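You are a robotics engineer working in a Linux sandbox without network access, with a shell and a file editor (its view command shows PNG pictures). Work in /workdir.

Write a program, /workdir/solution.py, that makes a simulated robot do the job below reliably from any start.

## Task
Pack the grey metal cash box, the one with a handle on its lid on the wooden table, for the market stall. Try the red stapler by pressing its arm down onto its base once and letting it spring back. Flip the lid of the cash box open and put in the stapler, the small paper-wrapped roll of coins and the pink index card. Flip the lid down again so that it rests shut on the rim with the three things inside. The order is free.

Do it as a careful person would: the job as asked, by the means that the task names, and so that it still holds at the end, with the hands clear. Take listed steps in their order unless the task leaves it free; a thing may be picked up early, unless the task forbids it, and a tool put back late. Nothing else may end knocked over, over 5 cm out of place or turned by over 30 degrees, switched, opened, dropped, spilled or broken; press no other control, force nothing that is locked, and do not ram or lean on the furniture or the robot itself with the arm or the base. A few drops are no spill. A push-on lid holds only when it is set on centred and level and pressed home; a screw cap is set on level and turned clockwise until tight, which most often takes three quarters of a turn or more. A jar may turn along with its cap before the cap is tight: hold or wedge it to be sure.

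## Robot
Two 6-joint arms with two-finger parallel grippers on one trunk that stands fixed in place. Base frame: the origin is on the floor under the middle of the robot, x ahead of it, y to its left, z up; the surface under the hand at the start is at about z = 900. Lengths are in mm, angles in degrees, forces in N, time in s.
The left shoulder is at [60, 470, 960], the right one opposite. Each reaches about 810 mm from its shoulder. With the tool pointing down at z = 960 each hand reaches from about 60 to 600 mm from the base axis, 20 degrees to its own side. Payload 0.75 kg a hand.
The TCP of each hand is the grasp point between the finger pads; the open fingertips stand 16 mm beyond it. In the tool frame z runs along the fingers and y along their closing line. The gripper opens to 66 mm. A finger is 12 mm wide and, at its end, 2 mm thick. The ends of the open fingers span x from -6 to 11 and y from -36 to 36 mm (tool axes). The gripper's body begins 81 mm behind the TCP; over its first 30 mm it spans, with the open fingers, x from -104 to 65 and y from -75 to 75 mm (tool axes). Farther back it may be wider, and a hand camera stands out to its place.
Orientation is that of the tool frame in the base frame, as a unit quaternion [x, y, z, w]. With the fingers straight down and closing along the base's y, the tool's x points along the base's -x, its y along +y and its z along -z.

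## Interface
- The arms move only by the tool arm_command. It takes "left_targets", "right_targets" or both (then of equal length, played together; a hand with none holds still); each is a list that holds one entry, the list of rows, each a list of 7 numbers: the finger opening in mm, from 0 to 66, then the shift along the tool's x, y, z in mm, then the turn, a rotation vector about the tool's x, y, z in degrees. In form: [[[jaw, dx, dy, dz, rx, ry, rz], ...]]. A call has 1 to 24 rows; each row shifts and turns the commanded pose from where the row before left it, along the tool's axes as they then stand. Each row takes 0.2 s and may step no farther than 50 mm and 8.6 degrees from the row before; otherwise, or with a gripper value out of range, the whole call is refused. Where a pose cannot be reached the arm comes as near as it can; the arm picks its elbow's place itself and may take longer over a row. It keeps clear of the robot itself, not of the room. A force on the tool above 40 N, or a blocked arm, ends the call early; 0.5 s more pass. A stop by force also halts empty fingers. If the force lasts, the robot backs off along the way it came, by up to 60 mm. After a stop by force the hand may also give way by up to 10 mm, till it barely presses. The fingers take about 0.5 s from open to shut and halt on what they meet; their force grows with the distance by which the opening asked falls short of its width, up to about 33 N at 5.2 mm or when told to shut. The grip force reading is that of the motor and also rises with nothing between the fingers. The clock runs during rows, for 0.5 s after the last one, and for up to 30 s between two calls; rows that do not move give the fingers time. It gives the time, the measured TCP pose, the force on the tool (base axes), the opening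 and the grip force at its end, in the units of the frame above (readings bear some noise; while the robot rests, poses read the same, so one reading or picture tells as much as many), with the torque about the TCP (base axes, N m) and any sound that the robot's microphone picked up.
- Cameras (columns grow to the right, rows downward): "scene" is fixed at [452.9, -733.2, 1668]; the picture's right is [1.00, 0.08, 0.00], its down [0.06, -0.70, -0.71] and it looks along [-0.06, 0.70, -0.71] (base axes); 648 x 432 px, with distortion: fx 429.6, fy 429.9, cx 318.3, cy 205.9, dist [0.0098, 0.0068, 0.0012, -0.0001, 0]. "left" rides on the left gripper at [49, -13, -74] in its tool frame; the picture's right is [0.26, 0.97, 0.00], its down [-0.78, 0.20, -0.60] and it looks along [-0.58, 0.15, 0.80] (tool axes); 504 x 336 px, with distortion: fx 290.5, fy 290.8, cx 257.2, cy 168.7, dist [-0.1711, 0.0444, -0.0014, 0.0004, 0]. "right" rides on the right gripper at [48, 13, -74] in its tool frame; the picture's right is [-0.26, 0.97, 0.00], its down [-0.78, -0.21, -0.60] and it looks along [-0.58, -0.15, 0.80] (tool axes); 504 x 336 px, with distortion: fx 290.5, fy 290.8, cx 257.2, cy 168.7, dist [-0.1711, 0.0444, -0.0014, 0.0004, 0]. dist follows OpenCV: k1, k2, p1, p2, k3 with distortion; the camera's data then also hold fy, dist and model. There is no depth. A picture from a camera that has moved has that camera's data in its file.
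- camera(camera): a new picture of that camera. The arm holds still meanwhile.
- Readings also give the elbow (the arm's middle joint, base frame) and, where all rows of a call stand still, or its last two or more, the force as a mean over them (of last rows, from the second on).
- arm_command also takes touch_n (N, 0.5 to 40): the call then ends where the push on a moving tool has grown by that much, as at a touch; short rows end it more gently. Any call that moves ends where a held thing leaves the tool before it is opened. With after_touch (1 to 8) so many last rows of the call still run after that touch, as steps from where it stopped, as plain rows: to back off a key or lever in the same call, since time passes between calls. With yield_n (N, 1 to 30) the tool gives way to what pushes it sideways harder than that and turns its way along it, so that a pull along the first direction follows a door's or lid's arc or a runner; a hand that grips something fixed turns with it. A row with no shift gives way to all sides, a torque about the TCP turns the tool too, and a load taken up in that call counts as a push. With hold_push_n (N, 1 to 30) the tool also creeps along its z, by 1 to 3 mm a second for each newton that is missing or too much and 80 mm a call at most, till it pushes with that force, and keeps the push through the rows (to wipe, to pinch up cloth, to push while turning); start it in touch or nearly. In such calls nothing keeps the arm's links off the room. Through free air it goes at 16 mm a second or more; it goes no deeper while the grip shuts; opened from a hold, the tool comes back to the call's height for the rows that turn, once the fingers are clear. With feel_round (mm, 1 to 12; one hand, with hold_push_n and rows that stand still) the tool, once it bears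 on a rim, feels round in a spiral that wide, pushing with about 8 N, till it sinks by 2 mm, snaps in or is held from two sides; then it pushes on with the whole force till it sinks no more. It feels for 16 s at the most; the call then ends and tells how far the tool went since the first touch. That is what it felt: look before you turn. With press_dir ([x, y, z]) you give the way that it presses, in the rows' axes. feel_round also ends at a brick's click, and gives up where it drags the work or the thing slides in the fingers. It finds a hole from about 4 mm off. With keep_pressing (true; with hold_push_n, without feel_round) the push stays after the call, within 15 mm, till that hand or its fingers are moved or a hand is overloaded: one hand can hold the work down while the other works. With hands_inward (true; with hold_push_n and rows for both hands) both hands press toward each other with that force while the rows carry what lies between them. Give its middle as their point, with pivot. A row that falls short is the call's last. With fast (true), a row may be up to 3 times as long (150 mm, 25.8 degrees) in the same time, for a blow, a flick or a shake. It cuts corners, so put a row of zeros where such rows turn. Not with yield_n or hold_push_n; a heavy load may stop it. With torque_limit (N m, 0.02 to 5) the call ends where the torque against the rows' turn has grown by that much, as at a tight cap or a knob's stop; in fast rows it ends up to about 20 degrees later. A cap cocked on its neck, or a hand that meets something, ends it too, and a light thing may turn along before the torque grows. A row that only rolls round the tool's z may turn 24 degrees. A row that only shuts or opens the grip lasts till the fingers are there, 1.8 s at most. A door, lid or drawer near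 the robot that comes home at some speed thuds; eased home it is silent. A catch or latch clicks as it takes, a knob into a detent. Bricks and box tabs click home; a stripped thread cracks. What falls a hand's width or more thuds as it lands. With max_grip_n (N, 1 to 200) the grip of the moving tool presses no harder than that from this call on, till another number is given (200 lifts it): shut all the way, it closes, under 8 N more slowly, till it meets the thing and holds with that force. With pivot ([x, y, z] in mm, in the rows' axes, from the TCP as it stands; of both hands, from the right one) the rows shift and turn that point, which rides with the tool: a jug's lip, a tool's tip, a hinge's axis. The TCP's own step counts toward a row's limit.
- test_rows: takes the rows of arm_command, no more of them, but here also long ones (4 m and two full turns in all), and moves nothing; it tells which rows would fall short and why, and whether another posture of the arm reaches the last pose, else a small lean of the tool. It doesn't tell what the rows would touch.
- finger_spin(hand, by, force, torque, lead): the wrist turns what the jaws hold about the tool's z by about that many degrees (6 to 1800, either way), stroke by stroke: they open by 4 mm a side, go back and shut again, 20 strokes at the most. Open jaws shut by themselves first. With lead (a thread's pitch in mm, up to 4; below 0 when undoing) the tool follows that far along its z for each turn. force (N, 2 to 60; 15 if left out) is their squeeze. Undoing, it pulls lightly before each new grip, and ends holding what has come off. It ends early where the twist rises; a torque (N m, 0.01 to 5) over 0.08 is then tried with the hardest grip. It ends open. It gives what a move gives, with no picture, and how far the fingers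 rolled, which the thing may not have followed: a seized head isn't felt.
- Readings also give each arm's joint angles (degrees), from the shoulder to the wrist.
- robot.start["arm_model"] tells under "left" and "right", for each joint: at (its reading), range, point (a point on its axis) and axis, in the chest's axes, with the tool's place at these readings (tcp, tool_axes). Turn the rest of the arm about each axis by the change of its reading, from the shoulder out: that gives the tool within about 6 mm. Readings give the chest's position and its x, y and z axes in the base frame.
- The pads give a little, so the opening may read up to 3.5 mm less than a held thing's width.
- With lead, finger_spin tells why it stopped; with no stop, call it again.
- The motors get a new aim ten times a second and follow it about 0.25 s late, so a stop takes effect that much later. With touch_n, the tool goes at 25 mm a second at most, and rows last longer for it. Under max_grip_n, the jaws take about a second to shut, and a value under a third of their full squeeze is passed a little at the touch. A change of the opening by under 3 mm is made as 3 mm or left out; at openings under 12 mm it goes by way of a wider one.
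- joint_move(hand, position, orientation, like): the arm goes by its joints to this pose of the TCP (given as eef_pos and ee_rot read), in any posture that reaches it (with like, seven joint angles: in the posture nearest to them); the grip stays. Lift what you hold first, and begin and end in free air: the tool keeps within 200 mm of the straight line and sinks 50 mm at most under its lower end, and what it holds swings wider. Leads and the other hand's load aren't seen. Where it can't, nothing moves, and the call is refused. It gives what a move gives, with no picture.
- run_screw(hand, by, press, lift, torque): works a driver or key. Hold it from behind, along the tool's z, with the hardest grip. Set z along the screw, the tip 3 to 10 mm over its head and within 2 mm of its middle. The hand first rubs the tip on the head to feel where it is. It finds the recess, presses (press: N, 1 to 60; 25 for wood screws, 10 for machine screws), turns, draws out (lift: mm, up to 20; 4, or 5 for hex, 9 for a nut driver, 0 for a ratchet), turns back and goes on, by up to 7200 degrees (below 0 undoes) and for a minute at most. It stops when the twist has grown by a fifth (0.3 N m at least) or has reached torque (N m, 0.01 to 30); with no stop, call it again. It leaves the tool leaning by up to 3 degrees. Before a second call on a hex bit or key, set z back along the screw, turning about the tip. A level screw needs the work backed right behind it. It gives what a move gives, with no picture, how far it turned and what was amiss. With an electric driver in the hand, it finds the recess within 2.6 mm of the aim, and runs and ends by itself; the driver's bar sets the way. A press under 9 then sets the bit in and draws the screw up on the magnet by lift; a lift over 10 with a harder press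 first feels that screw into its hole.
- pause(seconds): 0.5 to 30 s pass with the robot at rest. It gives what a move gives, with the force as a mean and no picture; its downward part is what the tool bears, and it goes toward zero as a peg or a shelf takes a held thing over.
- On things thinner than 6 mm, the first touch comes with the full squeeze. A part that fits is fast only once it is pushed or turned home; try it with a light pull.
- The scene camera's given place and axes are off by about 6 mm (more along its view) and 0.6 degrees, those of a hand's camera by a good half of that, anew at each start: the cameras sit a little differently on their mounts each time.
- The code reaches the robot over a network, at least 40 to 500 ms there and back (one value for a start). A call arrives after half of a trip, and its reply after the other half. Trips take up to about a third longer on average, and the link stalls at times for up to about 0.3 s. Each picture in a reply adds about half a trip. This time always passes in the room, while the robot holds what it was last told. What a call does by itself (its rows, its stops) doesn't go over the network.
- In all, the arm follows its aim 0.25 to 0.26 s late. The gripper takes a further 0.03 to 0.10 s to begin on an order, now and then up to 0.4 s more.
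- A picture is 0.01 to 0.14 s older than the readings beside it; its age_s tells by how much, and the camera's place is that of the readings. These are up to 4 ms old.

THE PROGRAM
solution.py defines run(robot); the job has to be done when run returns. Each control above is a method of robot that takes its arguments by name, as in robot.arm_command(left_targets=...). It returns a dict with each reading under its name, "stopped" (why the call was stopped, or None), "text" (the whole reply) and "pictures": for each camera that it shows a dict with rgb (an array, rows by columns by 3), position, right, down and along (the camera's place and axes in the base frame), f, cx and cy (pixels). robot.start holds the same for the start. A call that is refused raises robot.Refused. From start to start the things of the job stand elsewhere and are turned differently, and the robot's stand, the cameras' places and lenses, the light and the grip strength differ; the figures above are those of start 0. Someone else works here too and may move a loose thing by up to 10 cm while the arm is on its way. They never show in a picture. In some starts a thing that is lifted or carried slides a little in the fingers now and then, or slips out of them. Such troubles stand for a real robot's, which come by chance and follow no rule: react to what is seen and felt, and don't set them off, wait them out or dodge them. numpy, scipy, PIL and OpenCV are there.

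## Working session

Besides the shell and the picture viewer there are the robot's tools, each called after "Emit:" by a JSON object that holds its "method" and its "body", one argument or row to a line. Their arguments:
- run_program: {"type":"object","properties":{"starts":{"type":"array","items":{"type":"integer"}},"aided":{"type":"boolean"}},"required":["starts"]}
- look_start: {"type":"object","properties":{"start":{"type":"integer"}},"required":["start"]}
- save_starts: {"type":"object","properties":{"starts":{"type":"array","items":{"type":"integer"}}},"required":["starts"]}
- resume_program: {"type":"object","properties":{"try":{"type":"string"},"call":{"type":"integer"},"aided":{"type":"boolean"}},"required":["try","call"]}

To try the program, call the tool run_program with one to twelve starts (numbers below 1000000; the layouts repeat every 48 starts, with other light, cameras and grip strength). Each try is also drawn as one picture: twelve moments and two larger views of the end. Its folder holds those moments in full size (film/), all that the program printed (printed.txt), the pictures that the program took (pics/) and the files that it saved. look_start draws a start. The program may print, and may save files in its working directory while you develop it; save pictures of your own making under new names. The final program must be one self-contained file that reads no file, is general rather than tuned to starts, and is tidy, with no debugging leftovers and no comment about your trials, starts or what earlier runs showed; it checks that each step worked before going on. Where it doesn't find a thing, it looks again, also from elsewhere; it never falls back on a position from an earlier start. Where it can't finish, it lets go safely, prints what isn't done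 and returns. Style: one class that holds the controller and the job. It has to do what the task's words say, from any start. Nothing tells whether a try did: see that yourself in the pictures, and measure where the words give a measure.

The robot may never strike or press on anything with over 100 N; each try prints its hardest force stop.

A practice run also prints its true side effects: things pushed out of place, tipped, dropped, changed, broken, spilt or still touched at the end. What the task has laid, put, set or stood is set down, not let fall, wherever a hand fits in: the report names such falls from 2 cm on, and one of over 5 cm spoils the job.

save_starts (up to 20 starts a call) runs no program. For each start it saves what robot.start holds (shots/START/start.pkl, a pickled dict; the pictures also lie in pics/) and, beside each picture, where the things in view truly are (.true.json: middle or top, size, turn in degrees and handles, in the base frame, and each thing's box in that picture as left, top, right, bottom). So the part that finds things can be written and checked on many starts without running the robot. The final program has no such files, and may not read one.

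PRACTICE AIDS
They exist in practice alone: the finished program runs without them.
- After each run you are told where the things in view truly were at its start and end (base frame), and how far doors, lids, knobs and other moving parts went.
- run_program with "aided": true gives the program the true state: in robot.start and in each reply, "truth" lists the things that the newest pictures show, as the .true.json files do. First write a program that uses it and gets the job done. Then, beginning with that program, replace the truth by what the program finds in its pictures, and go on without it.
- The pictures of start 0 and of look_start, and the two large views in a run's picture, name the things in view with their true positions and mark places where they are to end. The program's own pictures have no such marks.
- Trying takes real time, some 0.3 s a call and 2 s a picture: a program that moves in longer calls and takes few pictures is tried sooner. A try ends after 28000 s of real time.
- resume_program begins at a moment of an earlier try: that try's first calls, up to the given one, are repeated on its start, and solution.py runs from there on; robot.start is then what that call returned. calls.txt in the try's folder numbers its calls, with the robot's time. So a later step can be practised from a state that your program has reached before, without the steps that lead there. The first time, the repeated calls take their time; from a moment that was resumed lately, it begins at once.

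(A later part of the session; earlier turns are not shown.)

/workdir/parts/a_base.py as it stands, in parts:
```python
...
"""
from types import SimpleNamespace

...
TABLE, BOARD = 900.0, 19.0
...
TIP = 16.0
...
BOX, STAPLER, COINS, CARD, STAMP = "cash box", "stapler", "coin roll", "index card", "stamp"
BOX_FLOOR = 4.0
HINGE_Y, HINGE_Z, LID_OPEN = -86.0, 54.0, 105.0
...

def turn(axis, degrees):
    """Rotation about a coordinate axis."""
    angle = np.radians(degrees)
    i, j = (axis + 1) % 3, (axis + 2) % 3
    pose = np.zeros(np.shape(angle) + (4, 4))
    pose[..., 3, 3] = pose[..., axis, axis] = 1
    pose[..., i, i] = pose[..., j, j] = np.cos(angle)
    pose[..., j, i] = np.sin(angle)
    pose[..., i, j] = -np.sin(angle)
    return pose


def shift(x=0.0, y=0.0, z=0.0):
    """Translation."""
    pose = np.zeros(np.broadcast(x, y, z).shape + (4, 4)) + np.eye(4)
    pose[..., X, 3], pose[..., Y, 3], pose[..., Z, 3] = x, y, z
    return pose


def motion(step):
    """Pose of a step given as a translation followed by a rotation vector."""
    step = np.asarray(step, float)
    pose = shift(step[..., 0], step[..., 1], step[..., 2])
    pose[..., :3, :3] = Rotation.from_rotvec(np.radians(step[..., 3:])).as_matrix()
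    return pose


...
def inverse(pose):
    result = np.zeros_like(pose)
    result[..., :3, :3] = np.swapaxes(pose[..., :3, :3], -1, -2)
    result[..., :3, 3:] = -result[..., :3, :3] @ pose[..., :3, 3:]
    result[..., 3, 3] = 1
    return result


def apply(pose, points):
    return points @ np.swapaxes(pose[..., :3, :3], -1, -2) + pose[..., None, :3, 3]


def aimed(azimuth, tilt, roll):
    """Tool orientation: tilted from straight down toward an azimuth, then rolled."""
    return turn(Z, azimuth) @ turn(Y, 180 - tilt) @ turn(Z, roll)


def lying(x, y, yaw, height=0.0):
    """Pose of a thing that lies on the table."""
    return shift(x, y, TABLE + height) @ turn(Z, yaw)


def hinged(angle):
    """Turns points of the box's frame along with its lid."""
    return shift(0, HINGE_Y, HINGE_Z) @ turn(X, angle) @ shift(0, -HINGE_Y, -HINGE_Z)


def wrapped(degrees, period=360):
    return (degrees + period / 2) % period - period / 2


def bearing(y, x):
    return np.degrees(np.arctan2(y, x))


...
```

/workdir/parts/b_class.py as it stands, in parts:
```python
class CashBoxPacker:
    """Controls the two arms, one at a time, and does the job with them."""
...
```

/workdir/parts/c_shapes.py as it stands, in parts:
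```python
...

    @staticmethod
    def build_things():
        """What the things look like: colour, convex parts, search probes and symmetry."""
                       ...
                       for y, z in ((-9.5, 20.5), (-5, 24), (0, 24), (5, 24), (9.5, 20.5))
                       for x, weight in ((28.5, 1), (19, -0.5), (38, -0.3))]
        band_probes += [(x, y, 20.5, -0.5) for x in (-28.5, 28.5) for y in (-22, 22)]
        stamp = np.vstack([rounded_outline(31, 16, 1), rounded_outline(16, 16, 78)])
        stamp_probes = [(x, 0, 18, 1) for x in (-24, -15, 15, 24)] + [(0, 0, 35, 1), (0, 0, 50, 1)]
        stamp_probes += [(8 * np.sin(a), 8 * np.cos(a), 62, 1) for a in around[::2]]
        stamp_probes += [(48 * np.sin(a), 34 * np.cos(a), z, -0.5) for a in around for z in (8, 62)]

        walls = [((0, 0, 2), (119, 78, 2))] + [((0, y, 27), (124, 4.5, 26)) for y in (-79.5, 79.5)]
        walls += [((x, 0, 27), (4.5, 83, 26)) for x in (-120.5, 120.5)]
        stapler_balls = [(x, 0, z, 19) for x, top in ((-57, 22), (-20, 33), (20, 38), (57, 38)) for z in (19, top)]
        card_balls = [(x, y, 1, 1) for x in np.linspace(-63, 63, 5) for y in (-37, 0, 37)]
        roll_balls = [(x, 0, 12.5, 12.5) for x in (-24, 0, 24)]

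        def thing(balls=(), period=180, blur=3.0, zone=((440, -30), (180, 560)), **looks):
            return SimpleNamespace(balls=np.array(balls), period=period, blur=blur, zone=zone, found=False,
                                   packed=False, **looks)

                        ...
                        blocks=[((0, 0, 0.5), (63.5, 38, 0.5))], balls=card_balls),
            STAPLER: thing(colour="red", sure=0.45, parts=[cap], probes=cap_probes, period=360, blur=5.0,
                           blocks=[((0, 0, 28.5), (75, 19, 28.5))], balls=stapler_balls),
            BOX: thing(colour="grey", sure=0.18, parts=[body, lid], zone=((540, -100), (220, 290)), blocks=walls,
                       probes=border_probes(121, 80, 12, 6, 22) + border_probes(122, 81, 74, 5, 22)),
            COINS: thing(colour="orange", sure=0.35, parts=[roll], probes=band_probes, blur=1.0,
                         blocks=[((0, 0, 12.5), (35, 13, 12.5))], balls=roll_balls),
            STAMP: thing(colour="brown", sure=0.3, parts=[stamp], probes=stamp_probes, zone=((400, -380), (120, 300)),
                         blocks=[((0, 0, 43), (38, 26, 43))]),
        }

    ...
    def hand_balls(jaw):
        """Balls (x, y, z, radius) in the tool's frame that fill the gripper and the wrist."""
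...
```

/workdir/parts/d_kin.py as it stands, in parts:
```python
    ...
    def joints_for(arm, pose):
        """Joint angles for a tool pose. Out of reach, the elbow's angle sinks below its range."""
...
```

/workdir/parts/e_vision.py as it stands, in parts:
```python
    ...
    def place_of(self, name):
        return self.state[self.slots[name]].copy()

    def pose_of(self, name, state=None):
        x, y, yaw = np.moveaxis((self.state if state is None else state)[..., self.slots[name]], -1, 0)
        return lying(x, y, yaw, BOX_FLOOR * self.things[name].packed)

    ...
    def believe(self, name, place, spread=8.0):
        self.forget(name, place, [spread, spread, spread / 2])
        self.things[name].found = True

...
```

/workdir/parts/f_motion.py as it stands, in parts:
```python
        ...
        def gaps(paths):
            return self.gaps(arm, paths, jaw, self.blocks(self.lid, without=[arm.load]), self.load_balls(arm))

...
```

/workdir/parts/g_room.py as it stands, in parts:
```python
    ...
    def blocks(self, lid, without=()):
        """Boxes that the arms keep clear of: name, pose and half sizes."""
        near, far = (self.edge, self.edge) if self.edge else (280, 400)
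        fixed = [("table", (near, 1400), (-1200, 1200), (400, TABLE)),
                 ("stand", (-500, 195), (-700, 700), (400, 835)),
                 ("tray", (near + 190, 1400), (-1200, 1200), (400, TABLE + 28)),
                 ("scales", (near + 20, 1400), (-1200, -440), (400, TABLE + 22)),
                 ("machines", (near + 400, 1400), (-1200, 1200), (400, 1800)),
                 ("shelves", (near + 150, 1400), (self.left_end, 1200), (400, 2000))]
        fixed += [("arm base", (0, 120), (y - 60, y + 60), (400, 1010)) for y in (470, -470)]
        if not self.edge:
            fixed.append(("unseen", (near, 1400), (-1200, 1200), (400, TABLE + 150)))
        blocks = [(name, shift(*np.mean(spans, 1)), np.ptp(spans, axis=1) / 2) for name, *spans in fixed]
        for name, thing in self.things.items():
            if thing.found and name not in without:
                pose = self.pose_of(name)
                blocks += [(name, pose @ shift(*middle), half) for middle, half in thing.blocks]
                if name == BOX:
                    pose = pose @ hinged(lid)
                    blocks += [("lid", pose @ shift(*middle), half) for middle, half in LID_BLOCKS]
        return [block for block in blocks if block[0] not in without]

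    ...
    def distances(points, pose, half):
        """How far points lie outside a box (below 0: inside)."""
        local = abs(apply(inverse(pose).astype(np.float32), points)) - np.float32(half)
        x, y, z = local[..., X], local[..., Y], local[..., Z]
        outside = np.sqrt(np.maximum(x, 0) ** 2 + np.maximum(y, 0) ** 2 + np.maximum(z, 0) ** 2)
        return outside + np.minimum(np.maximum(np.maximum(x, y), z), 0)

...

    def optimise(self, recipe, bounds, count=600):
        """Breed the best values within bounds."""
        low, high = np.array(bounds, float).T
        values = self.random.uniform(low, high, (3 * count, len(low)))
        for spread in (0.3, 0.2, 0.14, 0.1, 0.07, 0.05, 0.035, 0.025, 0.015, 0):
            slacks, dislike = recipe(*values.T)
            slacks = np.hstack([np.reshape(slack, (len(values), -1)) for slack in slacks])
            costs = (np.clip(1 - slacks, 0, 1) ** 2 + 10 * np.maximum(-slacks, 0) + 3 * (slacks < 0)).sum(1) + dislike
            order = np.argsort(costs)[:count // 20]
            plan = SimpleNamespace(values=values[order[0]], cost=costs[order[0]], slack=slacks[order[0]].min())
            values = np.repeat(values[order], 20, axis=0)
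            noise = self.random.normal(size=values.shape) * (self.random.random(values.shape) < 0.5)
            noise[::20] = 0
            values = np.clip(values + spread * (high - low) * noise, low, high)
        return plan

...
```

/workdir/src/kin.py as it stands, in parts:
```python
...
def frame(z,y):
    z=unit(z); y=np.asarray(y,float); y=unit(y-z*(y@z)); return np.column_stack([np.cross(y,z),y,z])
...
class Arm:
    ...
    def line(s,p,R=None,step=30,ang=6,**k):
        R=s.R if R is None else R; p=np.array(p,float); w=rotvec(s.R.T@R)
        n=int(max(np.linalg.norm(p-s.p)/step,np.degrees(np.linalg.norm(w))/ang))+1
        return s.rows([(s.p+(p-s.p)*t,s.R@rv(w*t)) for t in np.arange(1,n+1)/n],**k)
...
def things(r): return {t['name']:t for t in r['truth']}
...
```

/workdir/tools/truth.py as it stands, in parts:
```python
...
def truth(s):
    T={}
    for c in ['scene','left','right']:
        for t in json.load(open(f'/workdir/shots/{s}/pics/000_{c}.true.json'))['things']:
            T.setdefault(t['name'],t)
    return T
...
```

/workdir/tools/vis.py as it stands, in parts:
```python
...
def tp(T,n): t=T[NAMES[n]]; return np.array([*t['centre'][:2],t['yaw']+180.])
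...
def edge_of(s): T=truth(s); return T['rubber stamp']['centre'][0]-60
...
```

```bash
cd /workdir; python3 - <<'EOF'
def sub(f,a,b):
    s=open(f).read(); assert s.count(a)==1,(f,a,s.count(a)); open(f,'w').write(s.replace(a,b))
sub('parts/g_room.py','''                blocks += [(name, pose @ shift(*middle), half) for middle, half in thing.blocks]
                if name == BOX:
''','''                blocks += [(name, pose @ shift(*middle), half) for middle, half in thing.blocks]
                if name == BOX:
                    blocks.append(("floor", pose, (119, 78, BOX_FLOOR)))
''')
sub('parts/c_shapes.py','''        walls = [((0, 0, 2), (119, 78, 2))] + [((0, y, 27), (124, 4.5, 26)) for y in (-79.5, 79.5)]
''','''        walls = [((0, y, 27), (124, 5, 26)) for y in (-79, 79)]
''')
sub('parts/c_shapes.py','''((x, 0, 27), (4.5, 83, 26)) for x in (-120.5, 120.5)''','''((x, 0, 27), (5, 83, 26)) for x in (-120, 120)''')
sub('parts/c_shapes.py','(38, 26, 43)','(36, 36, 42)')
sub('parts/g_room.py','''    def optimise(self, recipe, bounds, count=600):''','''    def thing_slack(self, name, poses, blocks):
        """Slack of the room around a thing that is moved through poses, apart from what it lies on."""
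        balls = self.things[name].balls
        centres = apply(poses, balls[:, :3]).astype(np.float32)
        rooms = [(self.distances(centres, pose, half) - balls[:, 3]).min((-2, -1))
                 for block, pose, half in blocks if block not in ("table", "floor", "stand", CARD)]
        return np.min(rooms, 0) / 12

    def optimise(self, recipe, bounds, count=500):''')
sub('parts/g_room.py','''    @staticmethod
    def best(''','''    def plans(self, recipe, bounds, arms=None):
        """The best plan of each arm for a recipe that takes the arm first."""
        plans = []
        for arm in arms or self.arms.values():
            plans.append(self.optimise(partial(recipe, arm), bounds))
            plans[-1].arm = arm
        return plans

    @staticmethod
    def best(''')
sub('parts/a_base.py','from types import','from functools import partial\nfrom types import')
sub('parts/a_base.py','''def hinged(angle):''','''def downward(pitch, roll, flip):
    """Tool orientation near straight down, closing along y, and turned end for end where flip is over a half."""
    return turn(X, roll) @ turn(Y, 180 + pitch) @ turn(Z, 180 * np.round(flip))


def sidelong(azimuth, dip, flip):
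    """Tool orientation that dips below the level, with one finger over the other."""
    return aimed(azimuth, 90 - dip, 180 * np.round(flip) - 90)


def tips(back=0.0, aside=0.0):
    """The TCP as seen from between the fingertips, drawn back and moved along the closing line."""
    return shift(-2.8, aside, -TIP - back)


def stacked(*poses):
    return np.stack(np.broadcast_arrays(*poses), -3)


def columns(*values):
    """Trial values, made ready to be combined with the marks of a motion."""
    return [np.asarray(value)[..., None] for value in values]


def hinged(angle):''')
EOF
cat > parts/i_things.py <<'EOF'

    # ------------------------------------------------------ stapler and coins

    def press_poses(self, *leaning):
        """Tool poses well over the stapler's nose, just over it, and with its arm down."""
        return self.pose_of(STAPLER) @ shift([52, 52, 54], 0, [115, 62, 38]) @ downward(*columns(*leaning)) @ tips()

    def plan_press(self):
        blocks = self.blocks(self.lid, [STAPLER])

        def recipe(arm, pitch, roll, flip):
            slacks = self.slacks(arm, self.press_poses(pitch, roll, flip), 14, blocks)
            return slacks, (pitch / 30) ** 2 + (roll / 25) ** 2

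        return self.plans(recipe, [(-28, 28), (-24, 24), (0, 1)])

    @staticmethod
    def grasp(name, along, pitch, roll, flip):
        """The tool's pose in the frame of the stapler or the coin roll."""
        height, depth = (43, 21) if name == STAPLER else (12.5, 8 - abs(roll) / 6)
        return shift(along, 0, height) @ downward(pitch, roll, flip) @ tips(-depth)

    @staticmethod
    def awkwardness(along, pitch, roll, _):
        return (along / 20) ** 2 + (pitch / 55) ** 2 + (roll / 35) ** 2

    def handling_slacks(self, arm, name, pose, grasp, blocks, taking):
        """Slacks of taking a thing up from a pose, or of setting it down there."""
        tool = pose @ grasp
        poses = stacked(shift(z=LIFT) @ tool, shift(z=LIFT / 2) @ tool, tool, tool @ shift(z=-25), tool @ shift(z=-BACK_OFF))
        jaw = GRIPS[name].taking if taking else GRIPS[name].leaving
        slacks = self.slacks(arm, poses, jaw, blocks, touch=dict.fromkeys(("table", "floor", CARD), 22))
        return slacks if taking else slacks + [self.thing_slack(name, stacked(pose, shift(z=LIFT) @ pose), blocks)]

    def in_box(self, x, y, yaw):
        return self.pose_of(BOX) @ shift(x, y, BOX_FLOOR) @ turn(Z, yaw)

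    def plan_packing(self, name, take=True, put=True, lid=LID_OPEN, arms=None, grasp=None):
        """Plans to take the stapler or the coin roll and to put it into the box, toward a corner."""
        blocks = self.blocks(lid, [name])

        def recipe(arm, x, y, yaw, *values):
            slacks, grasps = [], self.grasp(name, *values)
            if take:
                slacks += self.handling_slacks(arm, name, self.pose_of(name), grasps, blocks, True)
            if put:
                slacks += self.handling_slacks(arm, name, self.in_box(x, y, yaw), grasps, blocks, False)
            return slacks, self.awkwardness(*values) + (2 - abs(x) / 100 - abs(y) / 60) * 0.4 * put

        bounds = GRIPS[name].bounds if grasp is None else list(zip(grasp, grasp))
        return self.plans(recipe, [(-95, 95), (-55, 55), (-200, 200)] + bounds, arms)

    def plan_staging(self, name, avoid=None, arms=None, grasp=None):
        """Plans to set a thing down elsewhere: clear of some points, and where it can be packed from."""
        packing = self.best(self.plan_packing(name, take=False), f"the {name} cannot be put into the box")
        packing_grasp = self.grasp(name, *packing.values[3:])
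        blocks, later = self.blocks(self.lid, [name]), self.blocks(LID_OPEN, [name])
        card = [block for block in blocks if block[0] == CARD]
        balls = self.things[name].balls

        def recipe(arm, x, y, yaw, *values):
            spot, grasps = lying(x, y, yaw), self.grasp(name, *values)
            slacks = self.handling_slacks(arm, name, spot, grasps, blocks, False)
            slacks += self.handling_slacks(packing.arm, name, spot, packing_grasp, later, True)
            if grasp is None:
                slacks += self.handling_slacks(arm, name, self.pose_of(name), grasps, blocks, True)
            centres = apply(spot, balls[:, :3])
            rooms = [centres[..., X] - self.edge + 10, self.left_end - 30 - centres[..., Y],
                     self.distances(centres, self.pose_of(BOX), (130, 110, 80))]
            rooms += [self.distances(centres * [1, 1, 0] + [0, 0, TABLE], *block[1:]) for block in card]
            slacks += [(room - balls[:, 3]).min(-1) / 15 for room in rooms]
            if avoid is not None:
                middle, half = self.things[name].blocks[0]
                slacks.append((self.distances(avoid[0], spot @ shift(*middle), half) - avoid[1]).min(-1) / 15 - 0.5)
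            return slacks, self.awkwardness(*values)

        bounds = GRIPS[name].bounds if grasp is None else list(zip(grasp, grasp))
        return self.plans(recipe, [(self.edge + 25, self.edge + 260), (-420, self.left_end), (-200, 200)] + bounds, arms)
EOF
cat > parts/j_card.py <<'EOF'

    # ------------------------------------------------------------------- card
    # The card is slid part way over the table's edge, pinched there by its faces, and laid
    # into the box with its far edge first.

    def drag_poses(self, y, *leaning):
        """Poses of the tool and of the card, from over where it lies to over the table's edge."""
        x, start, yaw = self.place_of(CARD)
        y, *leaning = columns(y, *leaning)
        shares, heights = np.r_[0, np.linspace(0, 1, 6), 1], np.r_[60, np.ones(6), 60]
        x, y = x + shares * (self.edge + CARD_INSIDE - x), start + shares * (y - start)
        return lying(x + 12, y, 0, heights) @ aimed(*leaning) @ tips(), lying(x, y, yaw)

    def pinch_poses(self, card, out, aside, azimuth, dip, flip):
        """Tool poses on the way to the card and away with it, and the tool's pose in the held card's frame."""
        point = shift(self.edge - out, card[..., Y, 3] + aside, TABLE + 0.5)
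        pinch = shift(z=10) @ point @ sidelong(azimuth, dip, flip) @ tips()
        poses = stacked(pinch @ shift(z=-BACK_OFF), pinch @ shift(z=-25), pinch, shift(z=LIFT + 20) @ pinch)
        return poses, inverse(card) @ point @ sidelong(azimuth, 0, flip) @ tips()

    def pinch_slacks(self, arm, card, values, blocks):
        poses, grasp = self.pinch_poses(card, *values)
        point = apply(grasp @ inverse(tips()), np.zeros((1, 3)))[..., 0, :]
        inset = np.minimum(63.5 - abs(point[..., X]), 38 - abs(point[..., Y]))
        fingers = self.hand_balls(GRIPS[CARD].taking)
        centres = apply(inverse(card) @ poses[..., 2, :, :], fingers[:, :3])
        room = (self.distances(centres, np.eye(4), (63.5, 38, 1)) - fingers[:, 3]).min(-1)
        lever = np.cross(grasp[..., :3, Z], point)[..., Z]
        slacks = self.slacks(arm, poses, GRIPS[CARD].taking, blocks) + [(inset - 8) / 7, room / 6]
        return slacks, (lever / 50) ** 2, grasp

    def laying_poses(self, grasp, x, y, yaw, dip):
        """Poses of the card, on its far edge in the box, and of the tool: over it, there and backed off."""
        azimuth = bearing(grasp[..., Y, Z], grasp[..., X, Z])
        far = 63.5 * abs(grasp[..., X, Z]) + 38 * abs(grasp[..., Y, Z])
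        edge = turn(Z, azimuth) @ shift(far)
        card = self.in_box(x, y, yaw) @ edge @ turn(Y, dip) @ inverse(edge)
        tool = card @ grasp
        return card, stacked(shift(z=LIFT) @ tool, tool, tool @ shift(z=-BACK_OFF))

    def laying_slacks(self, arm, grasp, values, blocks):
        card, poses = self.laying_poses(grasp, *values)
        slacks = self.slacks(arm, poses, GRIPS[CARD].leaving, blocks)
        slacks.append(self.thing_slack(CARD, stacked(self.in_box(*values[:3]), card, shift(z=LIFT) @ card), blocks) + 0.25)
        height = card[..., Z, 3] - TABLE - BOX_FLOOR
        return slacks + [(45 - height) / 15]

    def plan_laying(self, arm):
        blocks = self.blocks(self.lid, [CARD])
        return self.plans(lambda arm, *values: (self.laying_slacks(arm, inverse(arm.grip), values, blocks), 0),
                          LAYING, [arm])

    def plan_pinch(self, without=(), arms=None):
        """Plans to pinch the card where it lies and to lay it into the box."""
        blocks = self.blocks(LID_OPEN, [CARD, *without])

        def recipe(arm, *values):
            slacks, dislike, grasp = self.pinch_slacks(arm, self.pose_of(CARD), values[:5], blocks)
            return slacks + self.laying_slacks(arm, grasp, values[5:], blocks), dislike

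        return self.plans(recipe, PINCH + LAYING, arms)

    def plan_drag(self, without=()):
        """Plans to slide the card to a place from which one of the arms can pack it."""
        blocks, (_, start, yaw) = self.blocks(LID_OPEN, [CARD, *without]), self.place_of(CARD)

        def way_slack(y):
            return self.thing_slack(CARD, self.drag_poses(y, 0, 0, 0)[1][..., 2:, :, :], blocks)

        def onward(arm, y, *values):
            card = lying(self.edge + CARD_INSIDE, y, yaw)
            slacks, dislike, grasp = self.pinch_slacks(arm, card, values[:5], blocks)
            slacks += self.laying_slacks(arm, grasp, values[5:], blocks) + [way_slack(y)]
            return slacks, dislike + abs(y - start) / 300

        def recipe(arm, azimuth, tilt, roll):
            poses = self.drag_poses(pinch.values[0], azimuth, tilt, roll)[0]
            return self.slacks(arm, poses, 0, blocks, touch={"table": 30}), (tilt / 25) ** 2

        pinch = self.best(self.plans(onward, [(start - 330, start)] + PINCH + LAYING), "the card cannot be packed")
        plans = self.plans(recipe, [(-180, 180), (0, 30), (-200, 200)])
        for plan in plans:
            plan.values, plan.pinch = np.r_[pinch.values[0], plan.values], pinch
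            plan.cost += pinch.cost
        return plans
EOF
cat > parts/k_lid.py <<'EOF'

    # -------------------------------------------------------------------- lid
    # From the box's front the lid is lifted by its lip and pulled over by its front wall.
    # From behind the hinge it is swung by its handle.

    def rim_poses(self, marks, along, azimuth, dip, high_azimuth, high_dip, flip):
        """Tool poses with the lower fingertip at marks: a lid angle, a radius and a height over the lid's rim."""
        along, azimuth, dip, high_azimuth, high_dip, flip = columns(along, azimuth, dip, high_azimuth, high_dip, flip)
        angle, radius, height = np.transpose(marks)
        share = np.clip((angle - 10) / 60, 0, 1)
        point = hinged(angle) @ shift(along, HINGE_Y + radius, HINGE_Z + height) @ turn(X, -angle)
        leaning = sidelong(azimuth + share * (high_azimuth - azimuth) - 90, dip + share * (high_dip - dip), flip)
        return self.pose_of(BOX) @ point @ leaning @ tips(0, (2 * np.round(flip) - 1) * HOOK_JAW / 2)

    def lid_slacks(self, arm, poses, angles, jaw, without, reach):
        """Slacks of tool poses with the lid at as many angles; the fingers may touch it as far as they reach."""
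        blocks = self.blocks(0, ["lid", *without])
        slacks = self.slacks(arm, poses, jaw, blocks, touch={BOX: reach})
        balls = self.hand_balls(jaw)
        balls = balls[TIP - balls[:, Z] > 60]
        centres = apply(inverse(self.pose_of(BOX) @ hinged(angles)) @ poses, balls[:, :3])
        return slacks + [(self.distances(centres, shift(z=67), (125, 87, 15)) - balls[:, 3] - 3).min((-2, -1)) / 10]

    def hook_poses(self, side, *values):
        poses = self.rim_poses(HOOK_MARKS, np.where(side < 0, -23, 23), *values)
        return np.concatenate([poses[..., :1, :, :] @ shift(z=-BACK_OFF), poses, poses[..., -1:, :, :] @ shift(z=-BACK_OFF)], -3)

    def plan_hook(self, without=()):
        angles = np.r_[0, np.array(HOOK_MARKS)[:, 0].clip(0, 90), LID_OPEN]

        def recipe(arm, side, azimuth, dip, *values):
            slacks = self.lid_slacks(arm, self.hook_poses(side, azimuth, dip, *values), angles, HOOK_JAW, without, 50)
            return slacks, (azimuth / 45) ** 2 + ((dip - 15) / 20) ** 2 + (values[0] / 90) ** 2

        return self.plans(recipe, [(-1, 1), (-50, 50), (12, 32), (-55, 55), (5, 35), (0, 1)])

    def handle_poses(self, angles, backs, along, pitch, flip):
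        """Tool poses at the handle, for lid angles and distances of the fingertips from the lid."""
        along, pitch, flip = columns(along, pitch, flip)
        grip = shift(along, 0, LID_TOP) @ downward(pitch, 0, flip) @ tips(np.array(backs))
        return self.pose_of(BOX) @ hinged(np.array(angles)) @ grip

    def plan_handle(self, without=()):
        angles, backs = np.array([0, 0, 25, 50, 75, 96, 96]), [BACK_OFF, 0, 0, 0, 0, 0, BACK_OFF]

        def recipe(arm, along, pitch, flip):
            slacks = self.lid_slacks(arm, self.handle_poses(angles, backs, along, pitch, flip), angles, 24, without, 0)
            return slacks, (along / 25) ** 2 + (pitch / 35) ** 2

        return self.plans(recipe, [(-18, 18), (-40, 40), (0, 1)])

    def pull_poses(self, along, azimuth, dip, top_azimuth, top_dip, flip):
        """Tool poses that pinch the open lid's front wall, pull it over and lower it on the lower finger."""
        angles = np.array([LID_OPEN, LID_OPEN, 88, 70])
        wide, azimuths, dips, flips = columns(along, top_azimuth, top_dip, flip)
        point = hinged(angles) @ shift(wide, HINGE_Y + 168, HINGE_Z + 13) @ turn(X, 0.65 * (angles - LID_OPEN) - angles)
        pulls = self.pose_of(BOX) @ point @ sidelong(azimuths - 90, dips, flips) @ tips(np.array([BACK_OFF, 0, 0, 0]))
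        lowering = self.rim_poses(LOWERING_MARKS, along, azimuth, dip, top_azimuth, 12, flip)
        return np.concatenate([pulls, lowering], -3)

    def plan_pull(self, without=()):
        angles = np.r_[LID_OPEN, LID_OPEN, 88, 70, np.array(LOWERING_MARKS)[:, 0]]

        def recipe(arm, along, azimuth, dip, top_azimuth, top_dip, flip):
            poses = self.pull_poses(along, azimuth, dip, top_azimuth, top_dip, flip)
            slacks = self.lid_slacks(arm, poses, angles, HOOK_JAW, without, 50)
            return slacks, (azimuth / 70) ** 2 + (top_azimuth / 60) ** 2 + ((top_dip - 15) / 40) ** 2 + ((abs(along) - 70) / 30) ** 2

        return self.plans(recipe, [(-95, 95), (-50, 50), (18, 30), (-50, 50), (-5, 30), (0, 1)])
EOF
python3 - <<'EOF'
def sub(f,a,b):
    s=open(f).read(); assert s.count(a)==1,(f,a,s.count(a)); open(f,'w').write(s.replace(a,b))
sub('/workdir/parts/a_base.py','''

def turn(axis''','''LID_TOP = 81.5

# The motions: jaw openings, widths of what is held, and the bounds of the values that are planned.
LIFT, BACK_OFF, CARD_INSIDE, HOOK_JAW = 70.0, 55.0, 15.0, 56.0
GRIPS = {STAPLER: SimpleNamespace(taking=56, leaving=44, widths=(27, 40), bounds=[(-15, 15), (-42, 42), (0, 0), (0, 1)]),
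         COINS: SimpleNamespace(taking=42, leaving=33, widths=(19, 29), bounds=[(-10, 10), (-35, 35), (-18, 18), (0, 1)]),
         CARD: SimpleNamespace(taking=56, leaving=13, widths=(0.6, 5))}
PINCH = [(6, 40), (-65, 65), (-70, 70), (12, 24), (0, 1)]
LAYING = [(-50, 50), (-32, 32), (-200, 200), (26, 45)]
HOOK_MARKS = [(0, 171, -7), (9, 171, -3), (16, 158, -3), (35, 158, -3), (55, 158, -3), (75, 158, -3), (96, 158, -3)]
LOWERING_MARKS = [(68, 158, 3), (50, 156, -1), (30, 156, -3), (12, 158, -3), (3, 162, -3), (1, 182, -2), (1, 215, 15)]


def turn(axis''')
EOF
cat > tools/plib.py <<'EOF'
from vis import *
def packer(s):
    p=CashBoxPacker(SimpleNamespace(start=start(s))); T=truth(s)
    for n in p.things: p.believe(n,tp(T,n))
    p.edge=edge_of(s); p.left_end=p.place_of(CARD)[1]+70
    return p
def show(plans):
    try: plans=plans()
    except Setback as e: return '%-9s'%'  xxx'
    return ' '.join('%4.1f'%q.cost if q.slack>=0 else '  - ' for q in plans)
EOF
cat > tools/t_lid.py <<'EOF'
from plib import *
W=(STAPLER,COINS)
for s in range(int(sys.argv[1]),48,2):
    p=packer(s); t=time.time(); b=p.place_of(BOX)
    print('%2d %4d %4d %4d'%(s,b[0],b[1],wrapped(b[2]+90)),'press',show(p.plan_press),'|hook',show(p.plan_hook),'/',show(lambda:p.plan_hook(W)),'|hand',show(p.plan_handle),'/',show(lambda:p.plan_handle(W)),'|pull',show(lambda:p.plan_pull(W)),'%.0fs'%(time.time()-t),flush=True)
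EOF
cd tools; export OMP_NUM_THREADS=1 OPENBLAS_NUM_THREADS=1; (timeout 560 python3 t_lid.py 0 > /tmp/a.txt 2>&1 & timeout 560 python3 t_lid.py 1 > /tmp/b.txt 2>&1; wait); sort -n -k4 /tmp/a.txt /tmp/b.txt
```

```text
 3  560  -80 -180 press  0.0   -  |hook   -   0.1 /   -   0.1 |hand   -    -  /   -    -  |pull   -   0.4 14s
29  534 -126 -180 press  0.1   -  |hook   -   0.0 /   -   0.0 |hand   -    -  /   -    -  |pull   -   0.0 25s
40  505  -60 -180 press  0.0   -  |hook   -   0.0 /   -   0.0 |hand   -    -  /   -    -  |pull  1.7  0.0 25s
15  499 -247 -178 press  0.7   -  |hook   -   0.0 /   -   0.0 |hand   -    -  /   -    -  |pull   -   0.0 20s
 5  636 -202 -177 press  0.7   -  |hook   -   0.8 /   -   0.7 |hand   -    -  /   -    -  |pull   -   2.8 13s
26  626 -173 -177 press  0.1   -  |hook   -   0.8 /   -   0.8 |hand   -    -  /   -    -  |pull   -   2.3 17s
11  547 -167 -176 press  3.2  0.2 |hook   -   0.1 /   -   0.0 |hand   -    -  /   -    -  |pull   -   0.0 20s
27  577 -101 -167 press  0.1  2.5 |hook   -   0.7 /   -   0.7 |hand   -    -  /   -    -  |pull   -   2.7 22s
20  503  -76 -152 press  0.0   -  |hook  2.1  0.1 /  2.0  0.0 |hand   -    -  /   -    -  |pull  0.6  1.0 16s
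36  400  -36 -110 press  0.1   -  |hook   -   0.7 /   -   0.7 |hand   -    -  /  1.4   -  |pull   -   0.1 25s
38  561 -111 -106 press  0.0   -  |hook   -   0.2 /   -   0.2 |hand   -    -  /   -    -  |pull   -   0.1 25s
 6  561  -69  -94 press  0.4   -  |hook   -   0.2 /   -   0.2 |hand   -    -  /   -    -  |pull   -   0.1 16s
34  523  -71  -94 press  0.4  0.2 |hook   -   0.2 /   -   0.2 |hand   -    -  /   -    -  |pull   -   0.0 25s
 7  620 -119  -93 press   -   0.2 |hook   -   0.5 /   -   0.5 |hand   -    -  /   -    -  |pull   -   0.2 15s
24  490  -78  -93 press  0.7   -  |hook   -   0.1 /   -   0.1 |hand   -    -  /   -    -  |pull   -   0.2 24s
35  626 -189  -89 press  0.6  1.7 |hook   -   0.3 /   -   0.3 |hand   -    -  /   -    -  |pull   -   0.1 25s
 2  534   53  -87 press  0.0   -  |hook   -    -  /   -    -  |hand   -    -  /   -    -  |pull   -    -  14s
10  569 -138  -85 press  0.2  0.4 |hook   -   0.2 /   -   0.2 |hand   -    -  /   -    -  |pull   -   0.0 20s
32  547  -50  -79 press  0.0   -  |hook   -   0.3 /   -   0.3 |hand   -    -  /   -    -  |pull   -   0.1 24s
28  538  -70  -78 press  0.0   -  |hook   -   0.3 /   -   0.3 |hand   -    -  /   -    -  |pull   -   0.0 24s
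33  593  -90  -78 press  1.1  0.2 |hook   -   0.6 /   -   0.6 |hand   -    -  /   -    -  |pull   -   0.1 25s
17  459   56  -76 press  0.0   -  |hook   -   0.4 /   -   0.4 |hand   -    -  /   -    -  |pull   -   0.4 22s
45  615 -111  -72 press  0.8  1.1 |hook   -   1.3 /   -   1.3 |hand   -    -  /   -    -  |pull   -   0.3 25s
25  628 -207  -12 press  1.1   -  |hook   -    -  /   -    -  |hand   -    -  /   -    -  |pull   -    -  24s
13  522 -211  -11 press  0.7   -  |hook   -    -  /   -    -  |hand   -   0.7 /   -   0.7 |pull   -    -  16s
 8  553 -199   -8 press  0.4   -  |hook   -    -  /   -    -  |hand   -    -  /   -    -  |pull   -    -  15s
12  492 -119    0 press  0.2   -  |hook   -    -  /   -    -  |hand   -   2.4 /   -   2.4 |pull   -    -  18s
18  439   65    1 press  0.0   -  |hook   -    -  /   -    -  |hand  0.6   -  /  0.6   -  |pull   -    -  18s
31  522 -134    1 press  0.8  0.9 |hook   -    -  /   -    -  |hand   -    -  /   -    -  |pull   -    -  24s
37  545 -130    1 press  0.7  0.6 |hook   -    -  /   -    -  |hand   -    -  /   -    -  |pull   -    -  25s
41  527  -86    2 press  0.0   -  |hook   -    -  /   -    -  |hand   -    -  /   -    -  |pull   -    -  26s
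19  533 -168    5 press  0.2   -  |hook   -    -  /   -    -  |hand   -    -  /   -    -  |pull   -    -  16s
 9  594 -108   80 press  0.0  2.0 |hook   -    -  /   -    -  |hand   -    -  /   -    -  |pull   -    -  15s
 1  492  -13   82 press  0.0   -  |hook  0.4   -  /  0.4   -  |hand   -    -  /   -    -  |pull  0.2   -  13s
22  607 -278   83 press   -   0.0 |hook   -    -  /   -    -  |hand   -   0.9 /   -   0.9 |pull   -    -  22s
47  602 -211   84 press  1.8  0.0 |hook   -    -  /   -    -  |hand   -   1.1 /   -   1.1 |pull   -    -  26s
23  603 -232   85 press  2.3  0.0 |hook   -    -  /   -    -  |hand   -   0.8 /   -   0.8 |pull   -    -  22s
42  471   20   85 press  0.0   -  |hook  0.2   -  /  0.1   -  |hand   -    -  /   -    -  |pull  0.0   -  26s
14  590 -195   90 press   -    -  |hook   -    -  /   -    -  |hand   -   0.8 /   -   0.8 |pull   -    -  23s
30  473 -134   91 press  1.0  1.2 |hook   -    -  /   -    -  |hand   -    -  /   -    -  |pull   -    -  24s
 0  549 -229   93 press  0.4  0.6 |hook   -    -  /   -   2.2 |hand   -   0.4 /   -   0.4 |pull   -   1.3 13s
21  556 -213   94 press  1.0  0.2 |hook   -    -  /   -   3.0 |hand   -   0.5 /   -   0.5 |pull   -   1.9 22s
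16  573 -196   96 press  0.2  0.6 |hook   -    -  /   -    -  |hand   -   0.6 /   -   0.6 |pull   -    -  22s
39  519   54   99 press  0.0   -  |hook   -    -  /  0.0   -  |hand   -    -  /   -    -  |pull  0.1   -  24s
 4  591 -108  108 press  0.3   -  |hook   -    -  /   -    -  |hand   -   1.5 /   -   1.5 |pull   -    -  13s
46  560   -4  113 press  0.0   -  |hook   -    -  /   -    -  |hand   -    -  /   -    -  |pull   -    -  27s
44  642 -208  175 press  0.1   -  |hook   -   0.6 /   -   0.6 |hand   -    -  /   -    -  |pull   -   1.4 26s
43  527 -130  176 press  0.5  0.8 |hook   -   0.0 /   -   0.0 |hand   -    -  /   -    -  |pull   -   0.0 26s
```

```bash
cd /workdir/tools; cat > t_d.py <<'EOF'
from plib import *
d=start(0); 
for j in d['arm_model']['right']['joints'] if isinstance(d['arm_model']['right'],dict) and 'joints' in d['arm_model']['right'] else d['arm_model']['right'].items(): print(j)
for s in (25,8,31,41,9,30,46,2):
    p=packer(s)
    for q in p.plan_handle((STAPLER,COINS)):
        if q.slack>-3:
            P=p.handle_poses(np.array([0, 0, 25, 50, 75, 96, 96]), [BACK_OFF, 0, 0, 0, 0, 0, BACK_OFF],*q.values); J=p.joints_for(q.arm,P)
            print(s,q.arm.name,q.values,'%.1f'%q.slack,'room',p.gaps(q.arm,J,24,p.blocks(0,['lid',STAPLER,COINS]))); print(J.T[2:].round().astype(int).tolist())
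EOF
python3 t_d.py
```

```text
('at', [0.14, -19.29, 0.0, 90.94, -0.09, 108.92, -0.16])
('range', [[-175.0, 175.0], [-104.0, 70.0], [0.0, 0.0], [2.0, 178.0], [-175.0, 175.0], [-105.0, 126.0], [-175.0, 175.0]])
('point', [[60.0, -470.0, -48.1], [60.0, -470.0, 0.0], [60.0, -470.0, 0.0], [17.1, -470.1, 302.8], [206.9, -469.6, 365.8], [301.8, -469.4, 397.3], [300.8, -469.6, 292.5]])
('axis', [[0.0, 0.0, 1.0], [-0.0024, 1.0, 0.0], [0.0, 0.0, 0.0], [-0.0024, 1.0, 0.0], [0.9491, 0.0023, 0.3149], [-0.002, 1.0, -0.0015], [-0.0099, -0.0015, -1.0]])
('slides', [False, False, False, False, False, False, False])
('tcp', [299.9, -469.7, 197.6])
('tool_axes', [[-1.0, -0.0039, 0.0091], [-0.0039, 1.0, -0.0015], [-0.0091, -0.0015, -1.0]])
8 right [18.  18.8  1. ] -0.5 room [98.3 51.1 68.  73.  76.3 42.1 62.5]
[[45, 54, 83, 107, 125, 135, 142], [17, 16, 2, -40, -110, -131, -124], [93, 83, 52, 28, 39, 69, 75], [-60, -61, -59, -24, 41, 60, 60]]
31 right [18.  16.4  0.8] -1.4 room [81.9 51.3 68.1 73.1 76.3 41.1 46. ]
[[33, 46, 79, 104, 124, 134, 141], [15, 14, 0, -39, -109, -131, -124], [99, 88, 55, 30, 39, 69, 75], [-60, -61, -59, -26, 39, 60, 60]]
41 right [18.  25.4  0.8] -1.6 room [74.9 50.7 67.8 72.7 55.  29.1 15.9]
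[[30, 40, 75, 100, 120, 129, 139], [23, 22, 10, -26, -122, -143, -138], [95, 85, 51, 21, 31, 62, 68], [-59, -61, -65, -39, 50, 64, 64]]
30 right [ -6.7 -36.1   0.5] -1.9 room [ 91.4  60.6  67.5  72.4  44.3 -19.4 -19.4]
[[86, 87, 101, 115, 127, 133, 140], [-32, -33, -12, 58, 113, 128, 121], [62, 55, 32, 20, 42, 69, 75], [62, 63, 55, -4, -48, -56, -56]]
46 right [-18. -40.   0.] -0.2 room [87.6 49.6 67.3 62.8 37.4 14.8 10.4]
[[57, 49, 61, 71, 79, 82, 91], [-21, -20, 11, 54, 91, 112, 110], [57, 55, 42, 39, 50, 63, 70], [33, 32, 20, -5, -26, -32, -34]]
2 left [18.  31.6  1. ] -0.9 room [93.5 53.  67.6 72.5 75.9 42.  37.1]
[[39, 42, 73, 95, 111, 120, 129], [26, 26, 11, -34, -117, -138, -134], [83, 77, 46, 21, 33, 60, 66], [-55, -56, -59, -26, 46, 59, 59]]
```

```bash
cd /workdir; python3 - <<'EOF'
def sub(f,a,b):
    s=open(f).read(); assert s.count(a)==1,(f,a,s.count(a)); open(f,'w').write(s.replace(a,b))
sub('parts/k_lid.py','''        angles, backs = np.array([0, 0, 25, 50, 75, 96, 96]), [BACK_OFF, 0, 0, 0, 0, 0, BACK_OFF]
''','''        angles, backs = np.r_[0, np.linspace(0, 96, 9), 96], np.r_[40, np.zeros(9), 40]
''')
sub('parts/k_lid.py','(along / 25) ** 2 + (pitch / 35) ** 2','(along / 30) ** 2 + (pitch / 80) ** 2')
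sub('parts/k_lid.py','(-40, 40), (0, 1)])','(-62, 62), (0, 1)])')
sub('parts/k_lid.py','grip = shift(along, 0, LID_TOP) @ downward(pitch, 0, flip)','grip = shift(along, 0, LID_TOP + 5 * abs(np.sin(np.radians(pitch)))) @ downward(pitch, 0, flip)')
EOF
cat > tools/t_d.py <<'EOF'
from plib import *
for s in [25,13,8,12,18,31,37,41,19,9,22,47,23,14,30,0,21,16,39,4,46,2,1,42,17,36][int(sys.argv[1])::2]:
    p=packer(s); q=min(p.plan_handle((STAPLER,COINS)),key=lambda q:q.cost)
    P=p.handle_poses(np.r_[0, np.linspace(0, 96, 9), 96], np.r_[40, np.zeros(9), 40],*q.values); J=p.joints_for(q.arm,P)
    print(s,q.arm.name,q.values,'%.1f %.1f'%(q.cost,q.slack),'room %d %d'%(p.gaps(q.arm,J,24,p.blocks(0,['lid',STAPLER,COINS])).min(),p.gaps(q.arm,J,24,p.blocks(0,['lid'])).min()),'elbow %d %d roll %d pitch %d jump %d'%(J[1,2],J[:,2].max(),abs(J[:,3]).max(),J[:,4].min(),abs(np.diff(J,axis=0)).max()))
EOF
cd tools; export OMP_NUM_THREADS=1 OPENBLAS_NUM_THREADS=1; (timeout 560 python3 t_d.py 0 > /tmp/a.txt 2>&1 & timeout 560 python3 t_d.py 1 > /tmp/b.txt 2>&1; wait); sort -n /tmp/a.txt /tmp/b.txt
```

```text
0 right [ -0.4 -19.7   0.5] 0.1 0.9 room 9 9 elbow 68 96 roll 97 pitch 59 jump 16
1 right [ -7.  -60.4   0.7] 1.1 0.5 room 8 8 elbow 58 131 roll 143 pitch 38 jump 26
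2 left [18.  62.   0.1] 10.3 -0.5 room 24 -13 elbow 73 133 roll 161 pitch 28 jump 30
4 right [ -2.1 -43.2   0.4] 0.3 1.0 room 9 9 elbow 67 91 roll 110 pitch 35 jump 22
8 right [ 4.5 60.7  0.3] 1.0 0.6 room 10 10 elbow 83 145 roll 146 pitch 39 jump 25
9 right [-18.  -62.    0.7] 16.3 -0.5 room -1 -1 elbow 69 130 roll 161 pitch 27 jump 30
12 right [ 6.1 23.8  0.8] 0.9 0.3 room 42 34 elbow 60 140 roll 132 pitch 24 jump 42
13 right [ 1.6 21.1  1. ] 0.1 0.8 room 51 51 elbow 67 140 roll 124 pitch 30 jump 33
14 right [ -1.2 -31.2   0.1] 0.2 0.8 room 9 9 elbow 63 106 roll 111 pitch 41 jump 22
16 right [ -0.7 -27.3   0.2] 0.1 1.0 room 9 9 elbow 65 96 roll 103 pitch 50 jump 18
17 left [ 2.2 55.2  0.5] 0.5 0.9 room 21 21 elbow 69 142 roll 142 pitch 39 jump 26
18 left [ -1.2 -26.1   0.3] 0.1 0.9 room 59 59 elbow 66 130 roll 121 pitch 31 jump 30
19 right [ 4.1 43.9  0. ] 8.0 -0.2 room 0 0 elbow 65 150 roll 158 pitch 26 jump 37
21 right [ -0.6 -22.6   0.1] 0.1 0.9 room 9 9 elbow 67 97 roll 100 pitch 55 jump 17
22 right [  2.2 -26.3   0. ] 0.2 0.7 room 7 7 elbow 62 102 roll 105 pitch 48 jump 19
23 right [ -1.1 -31.6   0.3] 0.2 0.9 room 10 10 elbow 65 109 roll 112 pitch 39 jump 23
25 right [ 6.  60.7  0. ] 1.0 0.6 room 15 15 elbow 61 132 roll 145 pitch 36 jump 26
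30 right [-18.  -36.5   0.3] 17.9 -1.2 room -12 -12 elbow 88 141 roll 128 pitch 18 jump 42
31 right [ 0.2 54.9  0.3] 2.0 0.0 room 2 2 elbow 75 145 roll 154 pitch 31 jump 30
36 left [ 7.3 33.8  0.9] 0.6 0.5 room 21 -13 elbow 59 120 roll 125 pitch 26 jump 33
37 right [-0.2 52.4  0.1] 7.2 -0.2 room 0 0 elbow 65 141 roll 157 pitch 28 jump 33
39 right [-18.  -62.    0.9] 18.4 -1.1 room 5 5 elbow 53 118 roll 170 pitch 19 jump 39
41 right [ 3.4 57.2  0.5] 18.0 -1.2 room -12 -12 elbow 68 138 roll 154 pitch 31 jump 30
42 right [ -9.9 -60.2   0.7] 1.7 0.1 room 19 19 elbow 53 129 roll 142 pitch 38 jump 26
46 right [-10.6 -48.    0.3] 0.9 0.5 room 12 12 elbow 58 94 roll 119 pitch 26 jump 27
47 right [ -1.4 -30.6   0. ] 0.5 0.5 room 6 6 elbow 59 111 roll 115 pitch 37 jump 24
```

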